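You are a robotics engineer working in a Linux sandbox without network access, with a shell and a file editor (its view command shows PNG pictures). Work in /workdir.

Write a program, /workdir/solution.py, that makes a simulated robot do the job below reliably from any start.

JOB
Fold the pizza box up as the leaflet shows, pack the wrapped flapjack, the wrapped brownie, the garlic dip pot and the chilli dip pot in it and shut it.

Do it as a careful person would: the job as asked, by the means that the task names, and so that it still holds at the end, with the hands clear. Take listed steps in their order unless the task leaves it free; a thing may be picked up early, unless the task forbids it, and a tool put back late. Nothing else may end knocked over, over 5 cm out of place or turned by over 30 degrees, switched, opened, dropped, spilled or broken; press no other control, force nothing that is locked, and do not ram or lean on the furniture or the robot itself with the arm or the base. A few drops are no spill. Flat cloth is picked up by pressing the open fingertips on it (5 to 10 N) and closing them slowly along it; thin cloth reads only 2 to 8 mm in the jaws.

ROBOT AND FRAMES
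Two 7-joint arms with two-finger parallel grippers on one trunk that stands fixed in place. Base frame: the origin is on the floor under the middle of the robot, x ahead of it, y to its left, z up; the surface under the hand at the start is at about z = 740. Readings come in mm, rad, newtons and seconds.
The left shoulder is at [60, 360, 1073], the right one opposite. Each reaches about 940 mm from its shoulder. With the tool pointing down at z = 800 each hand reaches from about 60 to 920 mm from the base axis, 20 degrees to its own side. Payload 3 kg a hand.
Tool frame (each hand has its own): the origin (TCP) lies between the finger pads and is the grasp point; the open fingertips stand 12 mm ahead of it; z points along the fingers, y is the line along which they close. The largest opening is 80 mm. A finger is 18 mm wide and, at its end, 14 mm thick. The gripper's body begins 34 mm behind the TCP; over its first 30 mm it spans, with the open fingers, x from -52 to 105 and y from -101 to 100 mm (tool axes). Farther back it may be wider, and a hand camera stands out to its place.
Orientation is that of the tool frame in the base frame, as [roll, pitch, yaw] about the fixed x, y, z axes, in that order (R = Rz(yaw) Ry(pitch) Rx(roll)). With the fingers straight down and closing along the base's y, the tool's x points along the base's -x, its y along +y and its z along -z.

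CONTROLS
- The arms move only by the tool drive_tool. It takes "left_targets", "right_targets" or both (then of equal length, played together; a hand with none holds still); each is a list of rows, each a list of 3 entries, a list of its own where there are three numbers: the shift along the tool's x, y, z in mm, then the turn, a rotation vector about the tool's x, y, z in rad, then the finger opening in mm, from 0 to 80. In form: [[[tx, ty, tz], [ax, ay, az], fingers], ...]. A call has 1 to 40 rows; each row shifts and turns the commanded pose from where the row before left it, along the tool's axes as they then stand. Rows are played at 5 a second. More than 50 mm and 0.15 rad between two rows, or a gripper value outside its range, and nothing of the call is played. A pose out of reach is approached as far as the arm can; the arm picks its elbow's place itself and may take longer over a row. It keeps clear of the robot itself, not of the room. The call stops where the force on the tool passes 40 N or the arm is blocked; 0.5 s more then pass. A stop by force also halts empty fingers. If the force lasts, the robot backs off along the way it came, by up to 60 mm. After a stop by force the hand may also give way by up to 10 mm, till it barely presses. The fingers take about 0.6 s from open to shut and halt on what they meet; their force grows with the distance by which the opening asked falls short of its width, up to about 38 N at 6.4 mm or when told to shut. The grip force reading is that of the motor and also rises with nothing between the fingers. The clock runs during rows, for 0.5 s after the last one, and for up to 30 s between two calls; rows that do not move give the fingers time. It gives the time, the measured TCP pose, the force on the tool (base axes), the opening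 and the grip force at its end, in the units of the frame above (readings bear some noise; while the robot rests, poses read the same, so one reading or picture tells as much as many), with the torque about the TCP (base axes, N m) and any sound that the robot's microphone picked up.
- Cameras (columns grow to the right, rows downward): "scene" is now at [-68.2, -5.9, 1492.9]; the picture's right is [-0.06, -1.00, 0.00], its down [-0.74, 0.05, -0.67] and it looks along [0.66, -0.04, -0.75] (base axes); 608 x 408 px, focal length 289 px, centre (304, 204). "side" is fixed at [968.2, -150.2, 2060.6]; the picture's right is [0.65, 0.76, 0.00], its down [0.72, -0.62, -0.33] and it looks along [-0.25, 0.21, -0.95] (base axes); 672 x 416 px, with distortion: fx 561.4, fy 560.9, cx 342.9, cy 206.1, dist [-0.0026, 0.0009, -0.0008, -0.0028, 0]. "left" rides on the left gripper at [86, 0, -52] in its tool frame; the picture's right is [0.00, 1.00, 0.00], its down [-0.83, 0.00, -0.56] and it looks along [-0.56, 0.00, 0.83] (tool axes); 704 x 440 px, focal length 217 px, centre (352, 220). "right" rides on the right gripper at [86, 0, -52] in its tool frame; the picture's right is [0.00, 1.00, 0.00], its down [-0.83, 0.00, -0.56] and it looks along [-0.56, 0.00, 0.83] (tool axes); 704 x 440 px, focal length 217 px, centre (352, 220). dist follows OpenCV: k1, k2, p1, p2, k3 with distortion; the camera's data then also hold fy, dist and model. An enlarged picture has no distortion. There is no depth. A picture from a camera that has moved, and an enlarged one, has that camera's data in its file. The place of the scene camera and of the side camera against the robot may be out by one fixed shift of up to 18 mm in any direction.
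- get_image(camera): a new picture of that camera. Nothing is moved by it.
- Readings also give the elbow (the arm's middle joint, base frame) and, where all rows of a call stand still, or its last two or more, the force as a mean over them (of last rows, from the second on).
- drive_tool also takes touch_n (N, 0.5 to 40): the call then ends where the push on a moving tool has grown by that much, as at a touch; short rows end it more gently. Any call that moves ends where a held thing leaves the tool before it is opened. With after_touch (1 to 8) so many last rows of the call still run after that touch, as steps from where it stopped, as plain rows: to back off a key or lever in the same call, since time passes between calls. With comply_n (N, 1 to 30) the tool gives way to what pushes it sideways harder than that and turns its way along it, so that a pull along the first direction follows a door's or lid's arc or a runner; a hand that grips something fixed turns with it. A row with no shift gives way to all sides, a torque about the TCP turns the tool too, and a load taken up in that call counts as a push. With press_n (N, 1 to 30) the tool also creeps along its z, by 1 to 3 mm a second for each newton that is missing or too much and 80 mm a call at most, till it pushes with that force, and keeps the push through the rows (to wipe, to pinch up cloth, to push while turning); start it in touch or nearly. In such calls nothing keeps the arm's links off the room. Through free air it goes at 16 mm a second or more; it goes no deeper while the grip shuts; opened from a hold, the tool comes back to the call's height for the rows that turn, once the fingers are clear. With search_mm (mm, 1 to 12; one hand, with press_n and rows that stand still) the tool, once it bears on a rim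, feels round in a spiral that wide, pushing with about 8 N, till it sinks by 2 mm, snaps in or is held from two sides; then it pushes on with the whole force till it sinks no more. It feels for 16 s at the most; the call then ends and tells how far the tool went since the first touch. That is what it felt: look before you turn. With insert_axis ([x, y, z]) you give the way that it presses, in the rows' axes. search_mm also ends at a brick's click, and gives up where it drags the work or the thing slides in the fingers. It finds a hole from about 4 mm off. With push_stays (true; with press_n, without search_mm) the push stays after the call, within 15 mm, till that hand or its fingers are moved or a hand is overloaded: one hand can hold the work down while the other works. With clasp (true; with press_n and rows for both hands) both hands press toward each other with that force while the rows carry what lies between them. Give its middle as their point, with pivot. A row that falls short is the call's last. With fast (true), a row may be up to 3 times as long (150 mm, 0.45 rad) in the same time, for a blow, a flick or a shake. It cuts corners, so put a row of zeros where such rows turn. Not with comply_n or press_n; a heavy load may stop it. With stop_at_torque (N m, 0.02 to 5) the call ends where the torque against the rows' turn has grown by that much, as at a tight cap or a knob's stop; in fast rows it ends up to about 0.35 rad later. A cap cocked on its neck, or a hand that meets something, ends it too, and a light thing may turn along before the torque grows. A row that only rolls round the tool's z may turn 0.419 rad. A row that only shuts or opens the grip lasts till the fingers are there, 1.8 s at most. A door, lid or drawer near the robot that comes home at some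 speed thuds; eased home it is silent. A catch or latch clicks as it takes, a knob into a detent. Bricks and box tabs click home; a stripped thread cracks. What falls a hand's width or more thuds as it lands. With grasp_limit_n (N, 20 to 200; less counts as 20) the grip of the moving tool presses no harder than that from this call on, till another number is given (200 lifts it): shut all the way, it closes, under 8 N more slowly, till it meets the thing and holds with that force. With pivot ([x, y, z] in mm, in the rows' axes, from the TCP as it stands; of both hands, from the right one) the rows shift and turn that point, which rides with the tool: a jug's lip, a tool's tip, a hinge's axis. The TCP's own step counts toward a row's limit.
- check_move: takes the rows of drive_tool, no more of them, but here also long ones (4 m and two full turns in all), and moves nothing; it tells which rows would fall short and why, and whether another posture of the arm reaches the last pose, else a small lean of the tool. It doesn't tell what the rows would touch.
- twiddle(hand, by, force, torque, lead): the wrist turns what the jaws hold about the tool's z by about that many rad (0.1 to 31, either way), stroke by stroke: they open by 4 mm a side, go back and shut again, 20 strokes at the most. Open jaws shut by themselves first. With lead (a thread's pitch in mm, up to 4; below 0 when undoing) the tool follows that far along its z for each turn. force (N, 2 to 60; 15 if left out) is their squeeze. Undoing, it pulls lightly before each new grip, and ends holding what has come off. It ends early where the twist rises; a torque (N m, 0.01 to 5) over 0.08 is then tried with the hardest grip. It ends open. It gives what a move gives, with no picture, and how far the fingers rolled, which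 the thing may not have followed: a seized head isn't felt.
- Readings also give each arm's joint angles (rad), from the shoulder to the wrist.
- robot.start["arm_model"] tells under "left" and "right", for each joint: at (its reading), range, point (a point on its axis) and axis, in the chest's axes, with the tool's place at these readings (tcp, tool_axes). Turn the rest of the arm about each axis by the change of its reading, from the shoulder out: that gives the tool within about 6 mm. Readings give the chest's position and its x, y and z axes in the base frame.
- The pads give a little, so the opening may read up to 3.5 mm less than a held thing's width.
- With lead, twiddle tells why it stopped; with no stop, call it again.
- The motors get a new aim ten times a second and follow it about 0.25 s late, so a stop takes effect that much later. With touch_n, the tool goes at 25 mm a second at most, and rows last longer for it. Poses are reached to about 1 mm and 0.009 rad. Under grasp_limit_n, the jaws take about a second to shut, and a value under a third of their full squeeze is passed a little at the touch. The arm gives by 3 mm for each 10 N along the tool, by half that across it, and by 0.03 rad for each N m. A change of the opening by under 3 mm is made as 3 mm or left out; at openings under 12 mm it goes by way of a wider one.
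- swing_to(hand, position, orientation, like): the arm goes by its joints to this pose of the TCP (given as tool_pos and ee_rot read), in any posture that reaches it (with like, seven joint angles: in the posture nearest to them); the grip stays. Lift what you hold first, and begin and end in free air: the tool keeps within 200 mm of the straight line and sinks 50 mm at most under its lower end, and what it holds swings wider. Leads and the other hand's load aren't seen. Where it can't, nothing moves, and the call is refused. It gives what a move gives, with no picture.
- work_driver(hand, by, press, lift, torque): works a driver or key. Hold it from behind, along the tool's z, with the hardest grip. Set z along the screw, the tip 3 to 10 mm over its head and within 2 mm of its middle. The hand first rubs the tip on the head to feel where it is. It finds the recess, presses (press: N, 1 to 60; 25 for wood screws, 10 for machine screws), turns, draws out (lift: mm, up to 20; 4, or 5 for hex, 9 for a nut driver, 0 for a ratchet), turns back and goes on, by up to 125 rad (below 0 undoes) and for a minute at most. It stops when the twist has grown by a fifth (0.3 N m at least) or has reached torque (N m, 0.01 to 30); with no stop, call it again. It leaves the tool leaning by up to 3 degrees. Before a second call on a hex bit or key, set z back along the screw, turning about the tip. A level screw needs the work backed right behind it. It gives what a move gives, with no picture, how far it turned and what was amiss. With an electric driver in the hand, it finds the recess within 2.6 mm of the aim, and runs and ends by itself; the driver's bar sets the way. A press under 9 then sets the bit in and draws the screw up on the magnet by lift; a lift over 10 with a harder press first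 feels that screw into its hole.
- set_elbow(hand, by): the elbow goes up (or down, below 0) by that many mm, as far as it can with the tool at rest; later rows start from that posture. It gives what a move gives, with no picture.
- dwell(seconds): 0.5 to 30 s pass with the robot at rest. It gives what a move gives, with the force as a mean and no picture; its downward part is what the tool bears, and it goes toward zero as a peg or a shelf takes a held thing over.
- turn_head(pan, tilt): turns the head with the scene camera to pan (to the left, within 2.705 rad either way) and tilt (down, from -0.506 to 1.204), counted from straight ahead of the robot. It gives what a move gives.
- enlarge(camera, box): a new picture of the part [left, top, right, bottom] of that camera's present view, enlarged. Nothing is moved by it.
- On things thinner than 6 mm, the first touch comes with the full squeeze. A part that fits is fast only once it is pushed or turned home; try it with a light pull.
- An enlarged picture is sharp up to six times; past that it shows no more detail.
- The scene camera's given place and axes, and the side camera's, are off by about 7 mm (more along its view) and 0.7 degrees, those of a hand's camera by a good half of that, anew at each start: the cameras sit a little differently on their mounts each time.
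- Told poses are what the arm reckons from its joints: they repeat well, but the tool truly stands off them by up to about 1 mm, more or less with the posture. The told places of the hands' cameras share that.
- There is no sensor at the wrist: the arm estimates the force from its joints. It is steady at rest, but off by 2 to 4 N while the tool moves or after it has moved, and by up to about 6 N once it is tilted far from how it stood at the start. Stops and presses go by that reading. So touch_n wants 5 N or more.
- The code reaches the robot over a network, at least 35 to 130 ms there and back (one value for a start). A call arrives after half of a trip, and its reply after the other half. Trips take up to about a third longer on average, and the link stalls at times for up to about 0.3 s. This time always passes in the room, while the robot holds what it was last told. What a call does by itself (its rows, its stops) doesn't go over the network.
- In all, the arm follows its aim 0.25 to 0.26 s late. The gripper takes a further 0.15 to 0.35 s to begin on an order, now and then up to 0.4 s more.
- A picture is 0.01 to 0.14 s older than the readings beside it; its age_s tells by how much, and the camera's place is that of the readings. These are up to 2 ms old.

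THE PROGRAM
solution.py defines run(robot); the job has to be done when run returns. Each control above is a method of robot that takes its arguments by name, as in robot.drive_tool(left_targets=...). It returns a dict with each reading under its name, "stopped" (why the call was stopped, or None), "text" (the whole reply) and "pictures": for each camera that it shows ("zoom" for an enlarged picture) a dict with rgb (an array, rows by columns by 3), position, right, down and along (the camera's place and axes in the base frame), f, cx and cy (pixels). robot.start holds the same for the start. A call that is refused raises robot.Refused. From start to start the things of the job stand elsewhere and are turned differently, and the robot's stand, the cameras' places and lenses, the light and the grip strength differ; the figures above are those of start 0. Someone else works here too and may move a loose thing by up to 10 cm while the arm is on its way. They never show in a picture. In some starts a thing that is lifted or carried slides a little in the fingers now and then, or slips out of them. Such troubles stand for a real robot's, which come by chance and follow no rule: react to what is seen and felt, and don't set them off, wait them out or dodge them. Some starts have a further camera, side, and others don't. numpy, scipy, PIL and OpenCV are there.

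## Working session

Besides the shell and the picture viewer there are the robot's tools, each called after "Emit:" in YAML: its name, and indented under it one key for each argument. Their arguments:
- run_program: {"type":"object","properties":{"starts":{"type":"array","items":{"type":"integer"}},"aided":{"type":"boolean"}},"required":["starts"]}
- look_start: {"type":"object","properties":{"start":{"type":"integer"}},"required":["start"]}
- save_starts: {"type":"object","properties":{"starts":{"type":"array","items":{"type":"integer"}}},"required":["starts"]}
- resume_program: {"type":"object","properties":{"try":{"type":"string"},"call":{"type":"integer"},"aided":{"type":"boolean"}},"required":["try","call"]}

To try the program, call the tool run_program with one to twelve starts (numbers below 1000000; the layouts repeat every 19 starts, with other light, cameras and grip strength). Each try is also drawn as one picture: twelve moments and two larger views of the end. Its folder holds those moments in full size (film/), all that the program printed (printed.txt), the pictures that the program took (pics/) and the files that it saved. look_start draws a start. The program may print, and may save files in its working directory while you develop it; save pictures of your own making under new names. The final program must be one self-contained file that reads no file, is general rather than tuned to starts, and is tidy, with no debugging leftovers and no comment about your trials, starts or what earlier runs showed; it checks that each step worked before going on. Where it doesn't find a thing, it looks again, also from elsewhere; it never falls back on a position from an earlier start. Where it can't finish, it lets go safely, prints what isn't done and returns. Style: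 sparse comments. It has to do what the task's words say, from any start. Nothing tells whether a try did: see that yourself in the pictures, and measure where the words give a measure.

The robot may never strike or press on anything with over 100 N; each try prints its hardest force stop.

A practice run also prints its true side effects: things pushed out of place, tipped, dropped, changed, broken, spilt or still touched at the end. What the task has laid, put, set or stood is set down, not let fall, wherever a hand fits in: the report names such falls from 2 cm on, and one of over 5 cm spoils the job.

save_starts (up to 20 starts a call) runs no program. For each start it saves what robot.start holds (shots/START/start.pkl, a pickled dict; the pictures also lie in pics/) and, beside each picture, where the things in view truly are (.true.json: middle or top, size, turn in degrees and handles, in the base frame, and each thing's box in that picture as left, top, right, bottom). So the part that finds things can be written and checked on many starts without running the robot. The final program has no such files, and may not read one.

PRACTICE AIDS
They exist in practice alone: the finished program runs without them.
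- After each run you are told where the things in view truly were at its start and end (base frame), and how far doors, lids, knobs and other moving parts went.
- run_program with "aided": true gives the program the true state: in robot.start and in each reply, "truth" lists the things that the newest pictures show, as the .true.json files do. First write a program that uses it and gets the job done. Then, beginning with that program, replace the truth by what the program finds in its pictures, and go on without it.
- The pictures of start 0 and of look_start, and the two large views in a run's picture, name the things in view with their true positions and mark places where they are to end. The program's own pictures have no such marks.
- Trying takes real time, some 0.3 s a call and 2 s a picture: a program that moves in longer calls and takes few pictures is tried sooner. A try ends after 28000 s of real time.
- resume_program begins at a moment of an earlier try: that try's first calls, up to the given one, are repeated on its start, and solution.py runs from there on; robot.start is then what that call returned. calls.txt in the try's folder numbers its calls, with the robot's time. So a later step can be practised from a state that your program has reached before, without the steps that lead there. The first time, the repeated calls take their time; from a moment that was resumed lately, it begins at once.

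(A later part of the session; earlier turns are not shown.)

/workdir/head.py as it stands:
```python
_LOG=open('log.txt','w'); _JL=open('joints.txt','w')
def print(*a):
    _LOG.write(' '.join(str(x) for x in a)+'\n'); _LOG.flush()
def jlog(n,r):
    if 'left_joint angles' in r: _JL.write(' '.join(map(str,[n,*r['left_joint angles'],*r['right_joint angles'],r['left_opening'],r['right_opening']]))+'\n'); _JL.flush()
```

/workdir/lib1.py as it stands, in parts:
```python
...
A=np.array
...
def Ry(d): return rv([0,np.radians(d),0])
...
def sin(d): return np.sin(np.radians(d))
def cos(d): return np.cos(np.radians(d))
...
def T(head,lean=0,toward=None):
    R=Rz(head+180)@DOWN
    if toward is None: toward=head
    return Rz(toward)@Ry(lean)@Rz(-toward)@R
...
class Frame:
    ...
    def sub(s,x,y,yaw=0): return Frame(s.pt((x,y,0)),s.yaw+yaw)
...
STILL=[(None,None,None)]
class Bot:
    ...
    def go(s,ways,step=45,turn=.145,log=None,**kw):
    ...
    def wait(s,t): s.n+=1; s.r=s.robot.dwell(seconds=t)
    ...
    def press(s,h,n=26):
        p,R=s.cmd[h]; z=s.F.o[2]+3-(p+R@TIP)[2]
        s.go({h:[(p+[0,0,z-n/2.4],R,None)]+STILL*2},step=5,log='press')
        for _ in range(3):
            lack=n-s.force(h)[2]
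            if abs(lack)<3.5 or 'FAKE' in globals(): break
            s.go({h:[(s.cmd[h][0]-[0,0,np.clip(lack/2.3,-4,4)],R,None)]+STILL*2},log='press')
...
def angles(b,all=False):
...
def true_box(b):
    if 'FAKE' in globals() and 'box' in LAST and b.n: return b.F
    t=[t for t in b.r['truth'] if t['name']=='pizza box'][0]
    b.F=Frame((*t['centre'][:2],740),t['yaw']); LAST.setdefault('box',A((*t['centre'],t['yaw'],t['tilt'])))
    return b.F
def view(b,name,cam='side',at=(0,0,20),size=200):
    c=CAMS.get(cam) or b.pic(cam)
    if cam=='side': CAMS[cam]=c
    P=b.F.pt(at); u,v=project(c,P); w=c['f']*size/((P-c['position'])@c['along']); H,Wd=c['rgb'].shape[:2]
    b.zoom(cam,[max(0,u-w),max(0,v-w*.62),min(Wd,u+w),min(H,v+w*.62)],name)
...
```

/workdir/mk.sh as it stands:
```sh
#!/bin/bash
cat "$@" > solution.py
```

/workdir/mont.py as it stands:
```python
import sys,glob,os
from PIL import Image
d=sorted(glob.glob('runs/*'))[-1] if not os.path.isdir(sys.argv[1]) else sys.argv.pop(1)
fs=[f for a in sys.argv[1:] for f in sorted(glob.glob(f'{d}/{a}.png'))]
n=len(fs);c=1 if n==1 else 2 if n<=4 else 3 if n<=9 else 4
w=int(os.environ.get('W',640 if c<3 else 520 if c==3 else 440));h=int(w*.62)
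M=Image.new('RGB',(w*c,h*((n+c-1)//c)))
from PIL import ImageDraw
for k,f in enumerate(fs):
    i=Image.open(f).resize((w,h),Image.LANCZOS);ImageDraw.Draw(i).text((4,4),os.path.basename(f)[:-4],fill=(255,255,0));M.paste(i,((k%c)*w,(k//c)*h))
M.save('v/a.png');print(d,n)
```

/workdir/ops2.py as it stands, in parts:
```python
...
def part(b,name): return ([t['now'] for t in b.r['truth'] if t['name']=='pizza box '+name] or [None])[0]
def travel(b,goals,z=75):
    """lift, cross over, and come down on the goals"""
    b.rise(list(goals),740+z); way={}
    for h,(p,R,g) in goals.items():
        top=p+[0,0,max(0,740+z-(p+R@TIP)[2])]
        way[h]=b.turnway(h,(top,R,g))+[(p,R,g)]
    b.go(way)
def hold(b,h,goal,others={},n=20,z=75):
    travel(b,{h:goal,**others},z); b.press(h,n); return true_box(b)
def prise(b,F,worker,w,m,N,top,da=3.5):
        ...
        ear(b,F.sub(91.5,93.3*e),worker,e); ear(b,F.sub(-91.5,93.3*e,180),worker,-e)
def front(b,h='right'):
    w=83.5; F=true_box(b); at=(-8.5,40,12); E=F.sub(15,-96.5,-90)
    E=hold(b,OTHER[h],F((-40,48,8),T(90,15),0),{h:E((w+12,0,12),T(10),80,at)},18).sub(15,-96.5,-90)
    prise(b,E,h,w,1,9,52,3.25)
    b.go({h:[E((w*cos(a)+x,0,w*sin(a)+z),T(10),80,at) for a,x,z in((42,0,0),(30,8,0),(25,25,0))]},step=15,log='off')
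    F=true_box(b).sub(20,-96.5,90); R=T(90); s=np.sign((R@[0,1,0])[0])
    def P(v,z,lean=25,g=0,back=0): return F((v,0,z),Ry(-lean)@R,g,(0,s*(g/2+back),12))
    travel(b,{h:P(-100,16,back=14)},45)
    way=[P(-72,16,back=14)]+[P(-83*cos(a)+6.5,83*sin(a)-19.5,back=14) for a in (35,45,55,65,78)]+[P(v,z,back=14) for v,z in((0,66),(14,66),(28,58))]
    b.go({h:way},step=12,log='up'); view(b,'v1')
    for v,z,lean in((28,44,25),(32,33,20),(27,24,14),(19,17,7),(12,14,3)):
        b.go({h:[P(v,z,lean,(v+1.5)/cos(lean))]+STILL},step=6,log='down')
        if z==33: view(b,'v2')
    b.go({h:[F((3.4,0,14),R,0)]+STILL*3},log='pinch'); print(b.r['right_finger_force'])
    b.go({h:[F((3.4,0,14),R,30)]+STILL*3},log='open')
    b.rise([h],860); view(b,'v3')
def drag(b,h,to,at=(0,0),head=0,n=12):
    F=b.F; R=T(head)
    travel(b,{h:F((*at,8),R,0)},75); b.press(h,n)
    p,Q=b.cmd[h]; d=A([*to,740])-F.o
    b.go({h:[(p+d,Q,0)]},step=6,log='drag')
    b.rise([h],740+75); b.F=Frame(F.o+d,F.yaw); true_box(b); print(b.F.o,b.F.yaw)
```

View /workdir/v/a.png

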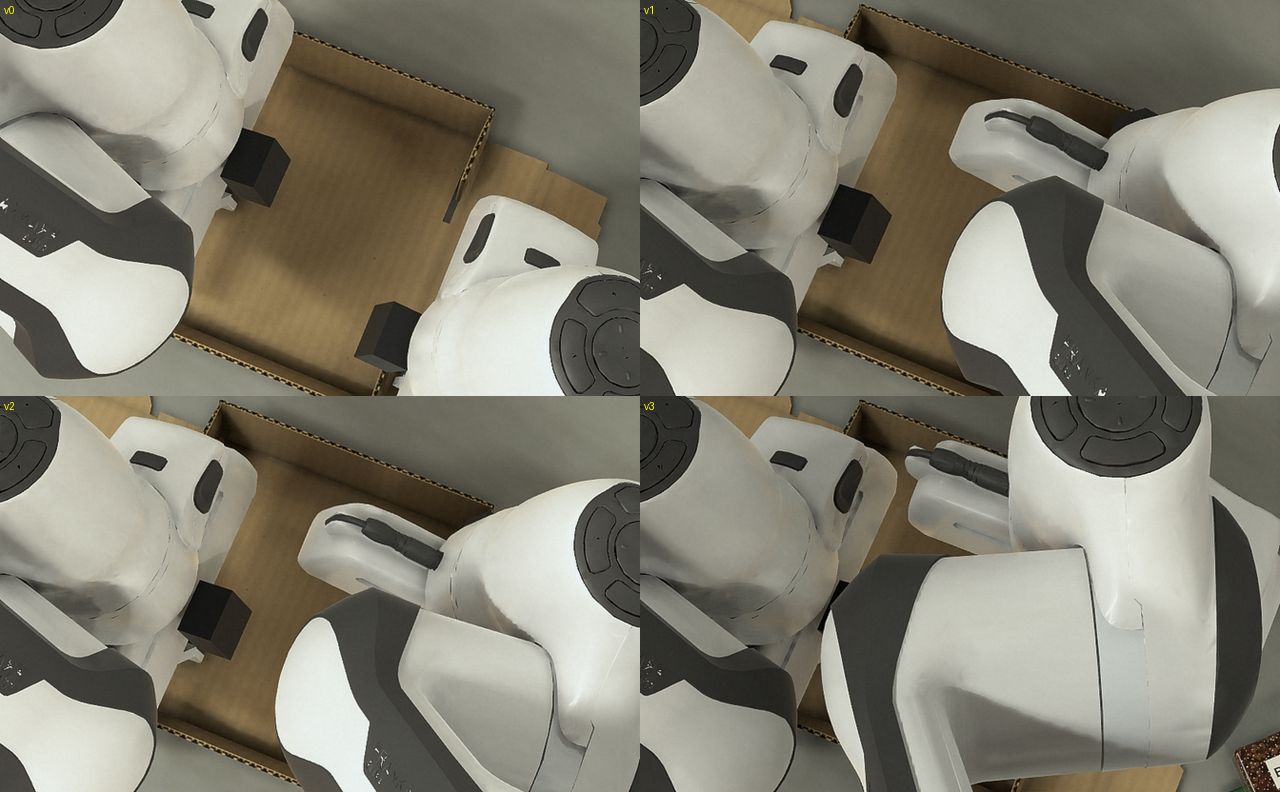

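```bash
cd /workdir && python3 - <<'EOF'
s=open('lib1.py').read()
s=s.replace("s.go({h:[(p+[0,0,z-n/2.4],R,None)]+STILL*2},step=5,log='press')","s.go({h:[(p+[0,0,z+3],R,None)]+[(p+[0,0,z-k],R,None) for k in np.linspace(-1,n/2.4,int(n/5)+2)]+STILL*2},step=5,log='press')")
open('lib1.py','w').write(s)
s=open('ops2.py').read()
i=s.index('def front(');j=s.index('def drag(')
s=s[:i]+'''def front(b,h='right'):
    w=83.5; F=true_box(b); at=(-8.5,40,12); E=F.sub(15,-96.5,-90); R0=T(10)
    E=hold(b,OTHER[h],F((-40,48,8),T(90,15),0),{h:E((w+12,0,12),R0,80,at)},18).sub(15,-96.5,-90)
    d=prise(b,E,h,w,1,14,5,2.5)
    Q=lambda x,z,lean=0:E((x,0,z),Ry(lean)@R0,80,at)
    for a0 in range(5,50,10):
        b.go({h:[Q((w-d)*cos(a),(w-d*.8)*sin(a)) for a in a0+A([2.5,5,7.5,10])]},log=f'lift {a0+10}')
    b.go({h:[Q(w*cos(a)+x,w*sin(a)+z) for a,x,z in((45,0,0),(30,6,0),(10,8,0))]},step=15,log='off')
    a0=part(b,'front wall')
    if 'FAKE' in globals(): a0=22
    if a0<10: return
    way=[Q(w*cos(a)-3-12*sin(k),w*sin(a)-14,k) for a,k in zip(np.linspace(a0,72,7),np.linspace(0,20,7))]
    b.go({h:way},step=12,log='up')
    for x,z in((8,68),(0,68),(-12,67),(-22,60)): b.go({h:[Q(x,z,20)]},step=8,log='over')
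    b.wait(3); view(b,'v1')
    b.go({h:[Q(-10,68,20),Q(10,72,20),Q(40,75,20),Q(45,100,20)]},step=15,log='back')
def roll(b,h='right'):
    F=true_box(b).sub(20,-96.5,90); R=T(90); s=np.sign((R@[0,1,0])[0])
    def P(v,z,lean=25,g=0,back=0): return F((v,0,z),Ry(-lean)@R,g,(0,s*(g/2+back),12))
    travel(b,{h:P(-50,62,20,back=14)},100)
    b.go({h:[P(v,z,back=14) for v,z in((-20,62),(0,66),(14,66),(28,58))]},step=10,log='up'); view(b,'v2')
    for v,z,lean in((28,44,25),(32,33,20),(27,24,14),(19,17,7),(12,14,3)):
        b.go({h:[P(v,z,lean,(v+1.5)/cos(lean))]+STILL},step=6,log='down')
    b.go({h:[F((3.4,0,14),R,0)]+STILL*3},log='pinch'); print(b.r['right_finger_force'])
    b.go({h:[F((3.4,0,14),R,30)]+STILL*3},log='open')
    b.go({h:[F((3.4,0,50),R,30),P(-40,100,15)]},log='off'); view(b,'v3')
'''+s[j:]
open('ops2.py','w').write(s)
EOF
cat > e5.py <<'EOF'
def run(robot):
    b=Bot(robot); true_box(b)
    if 'FAKE' in globals():
        b.F=Frame((523,172,740),15); travel(b,{'left':b.F((0,45,80),T(90,12),0),'right':b.F((-100,-100,80),T(-90,20),0)})
    front(b); print('== front up',b.n,angles(b,True))
    if 'FAKE' in globals() or part(b,'front wall')>30: roll(b); print(angles(b,True))
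EOF
./mk.sh head.py lib1.py ops2.py e5.py && sed -i "s/if 'FAKE' in globals() and 'box' in LAST and b.n: return b.F/if 'FAKE' in globals() and 'box' in LAST and b.n: return b.F/" lib1.py && python3 fake.py 7
```

```text
!! call 24 roll:206<run:221 r: err 0 j2 0.95 hh,ha,aa,table [37. 65. -8. 23.]
!! call 25 roll:206<run:221 r: err 0 j2 0.93 hh,ha,aa,table [ 29.  61. -25.  23.]
!! call 26 roll:206<run:221 r: err 0 j2 0.91 hh,ha,aa,table [ 23.  54. -42.  23.]
!! call 27 roll:206<run:221 r: err 0 j2 0.89 hh,ha,aa,table [ 22.  50. -49.  23.]
!! call 28 roll:207<run:221 r: err 0 j2 0.88 hh,ha,aa,table [ 20.  47. -54.  23.]
!! call 29 roll:208<run:221 r: err 0 j2 0.88 hh,ha,aa,table [ 20.  47. -54.  23.]
!! call 30 roll:209<run:221 r: err 0 j2 0.95 hh,ha,aa,table [ 26.  45. -42.  23.]
7 time 51 calls 30 low [ 20.  45. -54.  23.] issues 7
```

Emit:
resume_program:
  try: "034_start7"
  call: 66
  aided: true

```text
start 7: the program ran to its end; ended at 150 s after 13 calls; force stops 1, the hardest at 40 N; side effects: pizza box is still touched; picture: runs/035_start7/film.png
truly, at the start (base frame, mm): pizza box middle [605.0, 203.0, 741.0], turned 90.0 degrees; wrapped flapjack middle [553.0, -177.0, 761.0], turned -30.0 degrees; pizza box inside top [603.0, 203.0, 743.0], turned 90.0 degrees; wrapped brownie middle [591.0, -110.0, 763.0], turned -30.0 degrees; garlic dip pot middle [476.0, -226.0, 765.0], turned -30.0 degrees; chilli dip pot middle [549.0, -268.0, 765.0], turned -30.0 degrees; pizza box back wall middle [488.0, 202.0, 741.0], turned to 0.0 degrees (shut 90.0, open 0.0); pizza box left back ear middle [489.0, 91.0, 741.0], turned to 0.0 degrees (shut 90.0, open 0.0); pizza box left side middle [605.0, 92.0, 741.0], turned to 0.0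 degrees (shut 90.0, open 0.0); pizza box right back ear middle [489.0, 313.0, 741.0], turned to 0.0 degrees (shut 90.0, open 0.0); pizza box right side middle [604.0, 314.0, 741.0], turned to 0.0 degrees (shut 90.0, open 0.0); pizza box lid middle [377.0, 202.0, 741.0], turned to 0.0 degrees (shut 90.0, open 0.0); pizza box left lid wing middle [375.0, 100.0, 741.0], turned to 0.0 degrees (shut 90.0, open 0.0); pizza box front wall middle [721.0, 203.0, 741.0], turned to -0.0 degrees (shut 90.0, open 0.0); pizza box right lid wing middle [374.0, 304.0, 741.0], turned to 0.0 degrees (shut 90.0, open 0.0); pizza box left front ear middle [722.0, 92.0, 741.0], turned to 0.0 degrees (shut 90.0, open 0.0)
truly, at the end (base frame, mm): pizza box middle [524.0, 173.0, 741.0], turned 15.0 degrees; wrapped flapjack middle [553.0, -177.0, 761.0], turned -30.0 degrees; pizza box inside top [523.0, 175.0, 743.0], turned 15.0 degrees; wrapped brownie middle [591.0, -110.0, 763.0], turned -30.0 degrees; garlic dip pot middle [476.0, -226.0, 765.0], turned -30.0 degrees; chilli dip pot middle [549.0, -268.0, 765.0], turned -30.0 degrees; pizza box left back ear middle [426.0, 243.0, 767.0], turned to 91.9 degrees (shut 90.0, open 0.0); pizza box inner wall middle [566.0, 17.0, 742.0], turned to 0.1 degrees (shut 90.0, open 0.0); pizza box left side middle [430.0, 148.0, 760.0], turned to 72.3 degrees (shut 90.0, open 0.0); pizza box back wall middle [494.0, 285.0, 741.0], turned to 0.0 degrees (shut 90.0, open 0.0); pizza box wall top middle [560.0, 39.0, 742.0], turned to -0.1 degrees (shut 90.0, open 0.0); pizza box front wall middle [554.0, 61.0, 742.0], turned to 0.0 degrees (shut 90.0, open 0.0); pizza box right front ear middle [619.0, 102.0, 767.0], turned to 90.5 degrees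 (shut 90.0, open 0.0); pizza box right back ear middle [573.0, 282.0, 766.0], turned to 91.6 degrees (shut 90.0, open 0.0); pizza box right side middle [617.0, 198.0, 760.0], turned to 74.2 degrees (shut 90.0, open 0.0); pizza box left front ear middle [476.0, 64.0, 767.0], turned to 91.3 degrees (shut 90.0, open 0.0)
truly, parts that move: pizza box back wall turns from 90 (shut) to 0 (open) degrees: 0 at the start, 0 to 0.3 on the way, 0 at the end; pizza box left back ear turns from 90 (shut) to 0 (open) degrees: 0 at the start, 0 to 159.1 on the way, 91.9 at the end; pizza box left side turns from 90 (shut) to 0 (open) degrees: 0 at the start, 0 to 132.7 on the way, 72.3 at the end; pizza box right back ear turns from 90 (shut) to 0 (open) degrees: 0 at the start, -1 to 159.1 on the way, 91.6 at the end; pizza box right side turns from 90 (shut) to 0 (open) degrees: 0 at the start, 0 to 134.7 on the way, 74.2 at the end; pizza box lid turns from 90 (shut) to 0 (open) degrees: 0 at the start, 0 to 0 on the way, -0 at the end; pizza box left lid wing turns from 90 (shut) to 0 (open) degrees: 0 at the start, 0 to 0 on the way, 0 at the end; pizza box front wall turns from 90 (shut) to 0 (open) degrees: -0 at the start, -0 to 7.2 on the way, 0 at the end
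```

```bash
cd /workdir && ./L 200; python3 mont.py 'v*' 2>&1 | tail -1
```

```text
resync left [-0.8  0.7 -5.4]
[3 136.0] press l [-40.2  48.2   5.3] e[-0.2  0.1  9.8] F[-5.6  0.7 24.4] o0   Lbe=91.9 Ls=72.3 Rfe=90.5 Rbe=91.6 Rs=74.2 Lfe=91.3
[4 137.2] press l [-40.1  48.2   5.3] e[-0.1  0.1  7. ] F[-4.4  0.4 19. ] o0   
[5 139.3] push r [  56.8 -179.7   -0.2] e[ 1.  -3.6  1.8] F[-0.6 -9.8  6.4] o80 (l F[-3.4  0.6 18.1])   
[6 140.4] push 7.9 r [  57.5 -179.4   -0.3] e[ 1.7 -5.7  1.7] F[  0.7 -12.3   6.8] o80 (l F[-3.4  1.7 18.8])   
[7 141.4] lift r [  57.2 -178.8    6. ] e[ 1.3 -5.4 -0.9] F[  2.7 -11.9   0.3] o80 (l F[-3.6  3.2 19. ])   In=1.0 Top=1.5 Fw=3.0
[8 142.9] lift 15 r [  56.8 -176.    19.8] e[ 0.9 -4.9 -0.2] F[  2.7 -10.8   0.1] o80 (l F[-3.7  3.3 19. ])   In=6.4 Top=7.3 Fw=7.2
[9 144.2] lift 25 r [  55.7 -166.4   33. ] e[-0.1  0.1  0.4] F[-0.4 -1.4 -0.2] o80 (l F[-3.1  3.  18.8])   In=0.1 Top=-0.1 Fw=0.0
[10 145.6] lift 35 r [  55.4 -159.7   44.6] e[-0.5  0.2  0.3] F[ 1.2 -0.4  1.1] o80 (l F[-3.5  2.9 19.3])   
[11 146.9] lift 45 r [  55.5 -151.4   54.8] e[-0.4 -0.   0.2] F[ 0.7 -1.5 -0.2] o80 (l F[-3.3  2.8 19. ])   
[12 148.3] lift 55 r [  55.4 -141.7   63.4] e[-0.4 -0.4  0.2] F[-0.1 -0.9  0.7] o80 (l F[-2.6  2.2 18.6])   
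[13 150.0] off r [  55.2 -188.3   14.5] e[-0.6 -0.2  0. ] F[ 0.  -1.1  1.9] o80 (l F[-2.8  2.7 19.4])   
== front up 13 (524.0, 173.0, 741.0, 15.0, 0) Lbe=91.9 In=0.1 Ls=72.3 Bw=0.0 Top=-0.1 Fw=0.0 Rfe=90.5 Rbe=91.6 Rs=74.2 Lfe=91.3
ValueError: cannot write empty image
```

```bash
cd /workdir && ls && cat lib1.py
```

```text
L
dev.py
e1.py
e2.py
e3.py
e4.py
e5.py
fake.py
feas.py
geom.py
head.py
jc.py
kin.py
lib0.py
lib1.py
mk.sh
mont.py
ops1.py
ops2.py
ov.py
pics
rect.py
runs
shots
solution.py
start0
summ.py
topmap.py
v
import numpy as np, cv2
from scipy.spatial.transform import Rotation as Rot
from PIL import Image
np.set_printoptions(precision=1,suppress=True,linewidth=200)
A=np.array
def rv(v): return Rot.from_rotvec(np.asarray(v,float)).as_matrix()
def rvec(R): return Rot.from_matrix(R).as_rotvec()
def Rx(d): return rv([np.radians(d),0,0])
def Ry(d): return rv([0,np.radians(d),0])
def Rz(d): return rv([0,0,np.radians(d)])
def sin(d): return np.sin(np.radians(d))
def cos(d): return np.cos(np.radians(d))
def unit(v): v=np.asarray(v,float); return v/np.linalg.norm(v)
def wrap(d): return (d+180)%360-180
DOWN=np.diag([-1.,1,-1])
HANDS=('left','right'); OTHER={'left':'right','right':'left'}
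TIP=(0,0,12)
def T(head,lean=0,toward=None):
    R=Rz(head+180)@DOWN
    if toward is None: toward=head
    return Rz(toward)@Ry(lean)@Rz(-toward)@R
def project(c,P):
    d=np.asarray(P,float)-c['position']; z=d@c['along']
    return np.stack([c['cx']+c['f']*(d@c['right'])/z,c['cy']+c['f']*(d@c['down'])/z],-1)
class Frame:
    def __init__(s,o,yaw): s.o=A(o,float); s.yaw=yaw; s.R=Rz(yaw)
    def pt(s,p): return s.o+np.asarray(p,float)@s.R.T
    def loc(s,P): return (np.asarray(P,float)-s.o)@s.R
    def sub(s,x,y,yaw=0): return Frame(s.pt((x,y,0)),s.yaw+yaw)
    def __call__(s,p,R,g=None,at=TIP):
        R=s.R@R
        return (s.pt(p)-R@A(at,float),R,g)
STILL=[(None,None,None)]
class Bot:
    def __init__(s,robot):
        s.robot=robot; s.r=robot.start; s.cmd={}; s.grip={}; s.n=0; s.F=Frame((0,0,0),0)
        for h in HANDS:
            s.cmd[h]=s.pose(h); s.grip[h]=float(np.clip(round(s.r[h+'_opening']),0,80))
    def pose(s,h): return A(s.r[h+'_tool_pos'],float),Rot.from_euler('xyz',s.r[h+'_ee_rot']).as_matrix()
    def point(s,h,at=TIP): p,R=s.pose(h); return p+R@A(at,float)
    def force(s,h): return A(s.r.get(h+'_mean force',s.r[h+'_ft_force']))
    def rows(s,h,way,step,turn):
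        p,R=s.cmd[h]; g=s.grip[h]; out=[]
        for q,Q,g2 in way:
            q=p if q is None else q; Q=R if Q is None else Q; g=g if g2 is None else g2
            v=rvec(R.T@Q); n=max(1,int(np.ceil(max(np.linalg.norm(q-p)/step,np.linalg.norm(v)/turn)-1e-6)))
            out+=[[((R@rv(v*i/n)).T@(q-p)/n).tolist(),(v/n).tolist(),float(g)] for i in range(n)]
            p,R=q,Q
        return out,(p,R),g
    def go(s,ways,step=45,turn=.145,log=None,**kw):
        rows={};end={}
        for h,w in ways.items(): rows[h],end[h],s.grip[h]=s.rows(h,w,step,turn)
        n=max(len(v) for v in rows.values())
        for h in rows: rows[h]+=[[[0,0,0],[0,0,0],float(s.grip[h])]]*(n-len(rows[h]))
        for i in range(0,n,40):
            s.n+=1; s.r=s.robot.drive_tool(**{h+'_targets':v[i:i+40] for h,v in rows.items()},**kw)
            jlog(s.n,s.r)
            if s.r['stopped']: break
        for h in rows:
            s.cmd[h]=s.pose(h) if s.r['stopped'] or 'press_n' in kw or 'comply_n' in kw else end[h]
        extra=[l for l in s.r['text'].split('\n') if not l.startswith(('t:','left_','right_','chest','head','left joints','right joints','stops so far'))]
        if log is not None or extra or s.r['stopped']:
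            print(f"[{s.n} {s.r['t']}]",log or '',*[f"{h[0]} {s.F.loc(s.point(h))} e{(s.pose(h)[0]-end[h][0])@s.F.R} F{s.force(h)@s.F.R} o{s.r[h+'_opening']:.0f}" for h in rows],*[f"({h[0]} F{s.force(h)@s.F.R})" for h in HANDS if h not in rows and np.linalg.norm(s.force(h))>7],(s.r['stopped'] or '')[:90],extra or '',angles(s))
        if any('out of reach' in e for e in extra): raise RuntimeError(str(extra))
        return s.r['stopped']
    def wait(s,t): s.n+=1; s.r=s.robot.dwell(seconds=t)
    def pic(s,cam,name=None):
        s.n+=1; r=s.robot.get_image(camera=cam); p=r['pictures'][cam]; s.r['truth']=r.get('truth')
        if name: Image.fromarray(p['rgb']).save(name+'.png')
        return p
    def zoom(s,cam,box,name=None):
        s.n+=1; r=s.robot.enlarge(camera=cam,box=[float(b) for b in box]); p=r['pictures']['zoom']; s.r['truth']=r.get('truth')
        if name: Image.fromarray(p['rgb']).save(name+'.png')
        return p
    def press(s,h,n=26):
        p,R=s.cmd[h]; z=s.F.o[2]+3-(p+R@TIP)[2]
        s.go({h:[(p+[0,0,z+3],R,None)]+[(p+[0,0,z-k],R,None) for k in np.linspace(-1,n/2.4,int(n/5)+2)]+STILL*2},step=5,log='press')
        for _ in range(3):
            lack=n-s.force(h)[2]
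            if abs(lack)<3.5 or 'FAKE' in globals(): break
            s.go({h:[(s.cmd[h][0]-[0,0,np.clip(lack/2.3,-4,4)],R,None)]+STILL*2},log='press')
    def rise(s,hands,z):
        way={}
        for h in hands:
            p,R=s.cmd[h]; up=max(0,z-(p+R@TIP)[2])
            way[h]=[(p+[0,0,up*.4],R,None),(p+[0,0,up],R,None)]
        s.go(way)
        for h in hands:
            if np.linalg.norm(s.pose(h)[0]-s.cmd[h][0])>2: print('resync',h,s.pose(h)[0]-s.cmd[h][0]); s.cmd[h]=s.pose(h)
    def turnway(s,h,goal):
        """waypoints to the goal, turning the way the wrist can go"""
        (p,R),(q,Q,g)=s.cmd[h],goal; mid=115 if h=='left' else 245
        a,b=[mid+wrap(np.degrees(np.arctan2(-M[0,1],M[1,1]))+180-mid) for M in(R,Q)]
        if abs(a-b)<120: return [goal]
        return [((p+q)/2,T((a+b)/2),g),goal]
SH={'left side':'Ls','right side':'Rs','left front ear':'Lfe','right front ear':'Rfe','left back ear':'Lbe','right back ear':'Rbe','front wall':'Fw','wall top':'Top','inner wall':'In','back wall':'Bw','lid':'Lid','left lid wing':'Lw','right lid wing':'Rw','lid flap':'Fl'}
LAST={}
def angles(b,all=False):
    o=[]
    for t in b.r.get('truth') or []:
        k=SH.get(t['name'][10:])
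        if k and (abs(t['now']-LAST.get(k,0))>.7 or all): o.append(f"{k}={t['now']}"); LAST[k]=t['now']
        if t['name']=='pizza box':
            v=(*t['centre'],t['yaw'],t['tilt'])
            if all or np.abs(A(v)-LAST.get('box',0)).max()>1.5: o.append(str(v)); LAST['box']=A(v)
    return ' '.join(o)
def true_box(b):
    if 'FAKE' in globals() and 'box' in LAST and b.n: return b.F
    t=[t for t in b.r['truth'] if t['name']=='pizza box'][0]
    b.F=Frame((*t['centre'][:2],740),t['yaw']); LAST.setdefault('box',A((*t['centre'],t['yaw'],t['tilt'])))
    return b.F
def view(b,name,cam='side',at=(0,0,20),size=200):
    c=CAMS.get(cam) or b.pic(cam)
    if cam=='side': CAMS[cam]=c
    P=b.F.pt(at); u,v=project(c,P); w=c['f']*size/((P-c['position'])@c['along']); H,Wd=c['rgb'].shape[:2]
    b.zoom(cam,[max(0,u-w),max(0,v-w*.62),min(Wd,u+w),min(H,v+w*.62)],name)
CAMS={}
```

```bash
cd /workdir && cat ops2.py && cat e4.py && cat e5.py && cat head.py && cat mk.sh && cat L
```

```text
FINGER=A([[x*(8.7+.04*k),y*(14+.22*k),12-k] for x in(1,-1) for y in(1,-1) for k in range(0,46,3)])
def part(b,name): return ([t['now'] for t in b.r['truth'] if t['name']=='pizza box '+name] or [None])[0]
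def travel(b,goals,z=75):
    """lift, cross over, and come down on the goals"""
    b.rise(list(goals),740+z); way={}
    for h,(p,R,g) in goals.items():
        top=p+[0,0,max(0,740+z-(p+R@TIP)[2])]
        way[h]=b.turnway(h,(top,R,g))+[(p,R,g)]
    b.go(way)
def hold(b,h,goal,others={},n=20,z=75):
    travel(b,{h:goal,**others},z); b.press(h,n); return true_box(b)
def prise(b,F,worker,w,m,N,top,da=3.5):
    at=(-8.5,40*m,12); R0=T(10*m); d=N/2.6
    P=lambda x,z:F((x,0,z),R0,80,at)
    b.go({worker:[P(w+6,4),P(w+5,-2),P(w,-2),P(w-d,-2)]+STILL},step=5,log='push')
    for _ in range(4):
        lack=N-(b.force(worker)@F.R)[0]
        if lack<2 or 'FAKE' in globals(): break
        d+=min(4,lack/1.7)
        b.go({worker:[P(w-d,-2)]+STILL*2},log=f'push {d:.1f}')
    b.go({worker:[P((w-d)*cos(a),(w-.6*d)*sin(a)) for a in np.arange(da,top+.1,da)]},log='lift')
    return d
def fold(b,crease,worker,w,m,holdat,top,hold_s=4):
    """crease: x, y, heading in the box frame"""
    holder=OTHER[worker]; at=(-8.5,40*m,12); R0=T(10*m); R1=Ry(20)@R0
    F=b.F.sub(*crease)
    F=hold(b,holder,F((holdat,0,8),T(180,18),0),{worker:F((w+12,0,12),R0,80,at)}).sub(*crease)
    P=lambda a,r,R=R0,dz=0:F((r*cos(a),0,r*sin(a)+dz),R,80,at)
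    d=prise(b,F,worker,w,m,20,35)
    b.go({worker:[P(25,w),P(15,w+6),P(0,w+6,dz=3)]},step=12,log='off')
    r=w-7; d*=.7
    way=[P(0,w+1,dz=-1),P(0,w-d/2,dz=-1),P(0,w-d,dz=-1)]+[P(a,w-d,dz=-1) for a in (6,12,18)]+[P(a,w-e,Ry(k)@R0,dz) for a,k,e,dz in((26,2,d,-3),(34,6,d*.8,-5),(43,11,5,-6),(52,16,4,-6))]+[P(a,r,R1) for a in np.linspace(62,top,7)]
    b.go({worker:way},log='over'); b.wait(hold_s)
    b.go({worker:[P(a,r,R1) for a in np.linspace(top-15,65,4)]+[F((r+5,0,w),R1,80,at)]},log='back')
def ear(b,F,worker,e,top=160,hold=4):
    """F: origin at the foot of the ear's crease, x outward; the ear points along e*y"""
    R=T(90*e,20); H=(FINGER-TIP)@R.T; H=H[H[:,2]<24]
    def P(a,gap=0):
        d=A([-sin(a),e*cos(a)]); n=A([cos(a),e*sin(a)]); off=-(H[:,:2]@n).min()+1.4+gap
        return F((*(A([6,0])+33*d+off*n),16),R,0)
    travel(b,{worker:P(0,10)},65)
    b.go({worker:[P(a) for a in np.linspace(0,top,9)]},log='ear'); b.wait(hold); print(angles(b))
    b.go({worker:[P(top-20),P(top-45),P(top-70,3)]},log='back')
def carry(b,h,goal,side=1,Y=0,head=90):
    """pinch a side wall and slide the box to the goal"""
    F=true_box(b); W=lambda F,g,z=16,x=91.5:F((side*x,Y,z),T(head),g)
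    travel(b,{h:W(F,40,x=95)},80)
    b.go({h:[W(F,0,x=93)]+STILL*2},log='pinch')
    turn=wrap(goal.yaw-F.yaw); k=int(abs(turn)/8)+2
    b.go({h:[W(Frame(F.o+(goal.o-F.o)*u,F.yaw+turn*u),0) for u in np.linspace(0,1,k)]},step=25,log='carry')
    b.go({h:[W(goal,40)]+STILL*2},log='open'); b.F=goal; b.rise([h],740+80); true_box(b)
def sides(b):
    true_box(b)
    fold(b,(91.5,-72,0),'left',39.3,-1,-116,140)
    fold(b,(-91.5,-72,180),'right',39.3,1,-116,140)
    b.rise(HANDS,880)
def ears(b):
    for worker,e in (('left',1),('right',-1)):
        F=true_box(b)
        F=hold(b,OTHER[worker],F((0,-45*e,8),T(-90*e,12),0),{worker:F((0,140*e,75),T(90*e,20),0)},12)
        ear(b,F.sub(91.5,93.3*e),worker,e); ear(b,F.sub(-91.5,93.3*e,180),worker,-e)
def front(b,h='right'):
    w=83.5; F=true_box(b); at=(-8.5,40,12); E=F.sub(15,-96.5,-90); R0=T(10)
    E=hold(b,OTHER[h],F((-40,48,8),T(90,15),0),{h:E((w+12,0,12),R0,80,at)},18).sub(15,-96.5,-90)
    d=prise(b,E,h,w,1,14,5,2.5)
    Q=lambda x,z,lean=0:E((x,0,z),Ry(lean)@R0,80,at)
    for a0 in range(5,50,10):
        b.go({h:[Q((w-d)*cos(a),(w-d*.8)*sin(a)) for a in a0+A([2.5,5,7.5,10])]},log=f'lift {a0+10}')
    b.go({h:[Q(w*cos(a)+x,w*sin(a)+z) for a,x,z in((45,0,0),(30,6,0),(10,8,0))]},step=15,log='off')
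    a0=part(b,'front wall')
    if 'FAKE' in globals(): a0=22
    if a0<10: return
    way=[Q(w*cos(a)-3-12*sin(k),w*sin(a)-14,k) for a,k in zip(np.linspace(a0,72,7),np.linspace(0,20,7))]
    b.go({h:way},step=12,log='up')
    for x,z in((8,68),(0,68),(-12,67),(-22,60)): b.go({h:[Q(x,z,20)]},step=8,log='over')
    b.wait(3); view(b,'v1')
    b.go({h:[Q(-10,68,20),Q(10,72,20),Q(40,75,20),Q(45,100,20)]},step=15,log='back')
def roll(b,h='right'):
    F=true_box(b).sub(20,-96.5,90); R=T(90); s=np.sign((R@[0,1,0])[0])
    def P(v,z,lean=25,g=0,back=0): return F((v,0,z),Ry(-lean)@R,g,(0,s*(g/2+back),12))
    travel(b,{h:P(-50,62,20,back=14)},100)
    b.go({h:[P(v,z,back=14) for v,z in((-20,62),(0,66),(14,66),(28,58))]},step=10,log='up'); view(b,'v2')
    for v,z,lean in((28,44,25),(32,33,20),(27,24,14),(19,17,7),(12,14,3)):
        b.go({h:[P(v,z,lean,(v+1.5)/cos(lean))]+STILL},step=6,log='down')
    b.go({h:[F((3.4,0,14),R,0)]+STILL*3},log='pinch'); print(b.r['right_finger_force'])
    b.go({h:[F((3.4,0,14),R,30)]+STILL*3},log='open')
    b.go({h:[F((3.4,0,50),R,30),P(-40,100,15)]},log='off'); view(b,'v3')
def drag(b,h,to,at=(0,0),head=0,n=12):
    F=b.F; R=T(head)
    travel(b,{h:F((*at,8),R,0)},75); b.press(h,n)
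    p,Q=b.cmd[h]; d=A([*to,740])-F.o
    b.go({h:[(p+d,Q,0)]},step=6,log='drag')
    b.rise([h],740+75); b.F=Frame(F.o+d,F.yaw); true_box(b); print(b.F.o,b.F.yaw)
def run(robot):
    b=Bot(robot); true_box(b)
    drag(b,'left',(560,160)); sides(b); print('== sides done',b.n)
    b.go({'right':[(A([480,-200,900.]),T(270),0)]})
    carry(b,'left',Frame((520,170,740),15))
    print('== turned',b.n)
    ears(b); print('== ears done',b.n); view(b,'v0')
    front(b); print(angles(b,True))
def run(robot):
    b=Bot(robot); true_box(b)
    if 'FAKE' in globals():
        b.F=Frame((523,172,740),15); travel(b,{'left':b.F((0,45,80),T(90,12),0),'right':b.F((-100,-100,80),T(-90,20),0)})
    front(b); print('== front up',b.n,angles(b,True))
    if 'FAKE' in globals() or part(b,'front wall')>30: roll(b); print(angles(b,True))
_LOG=open('log.txt','w'); _JL=open('joints.txt','w')
def print(*a):
    _LOG.write(' '.join(str(x) for x in a)+'\n'); _LOG.flush()
def jlog(n,r):
    if 'left_joint angles' in r: _JL.write(' '.join(map(str,[n,*r['left_joint angles'],*r['right_joint angles'],r['left_opening'],r['right_opening']]))+'\n'); _JL.flush()
#!/bin/bash
cat "$@" > solution.py
#!/bin/bash
d=$(ls -d runs/* | tail -1); cut -c1-${1:-190} $d/log.txt
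```

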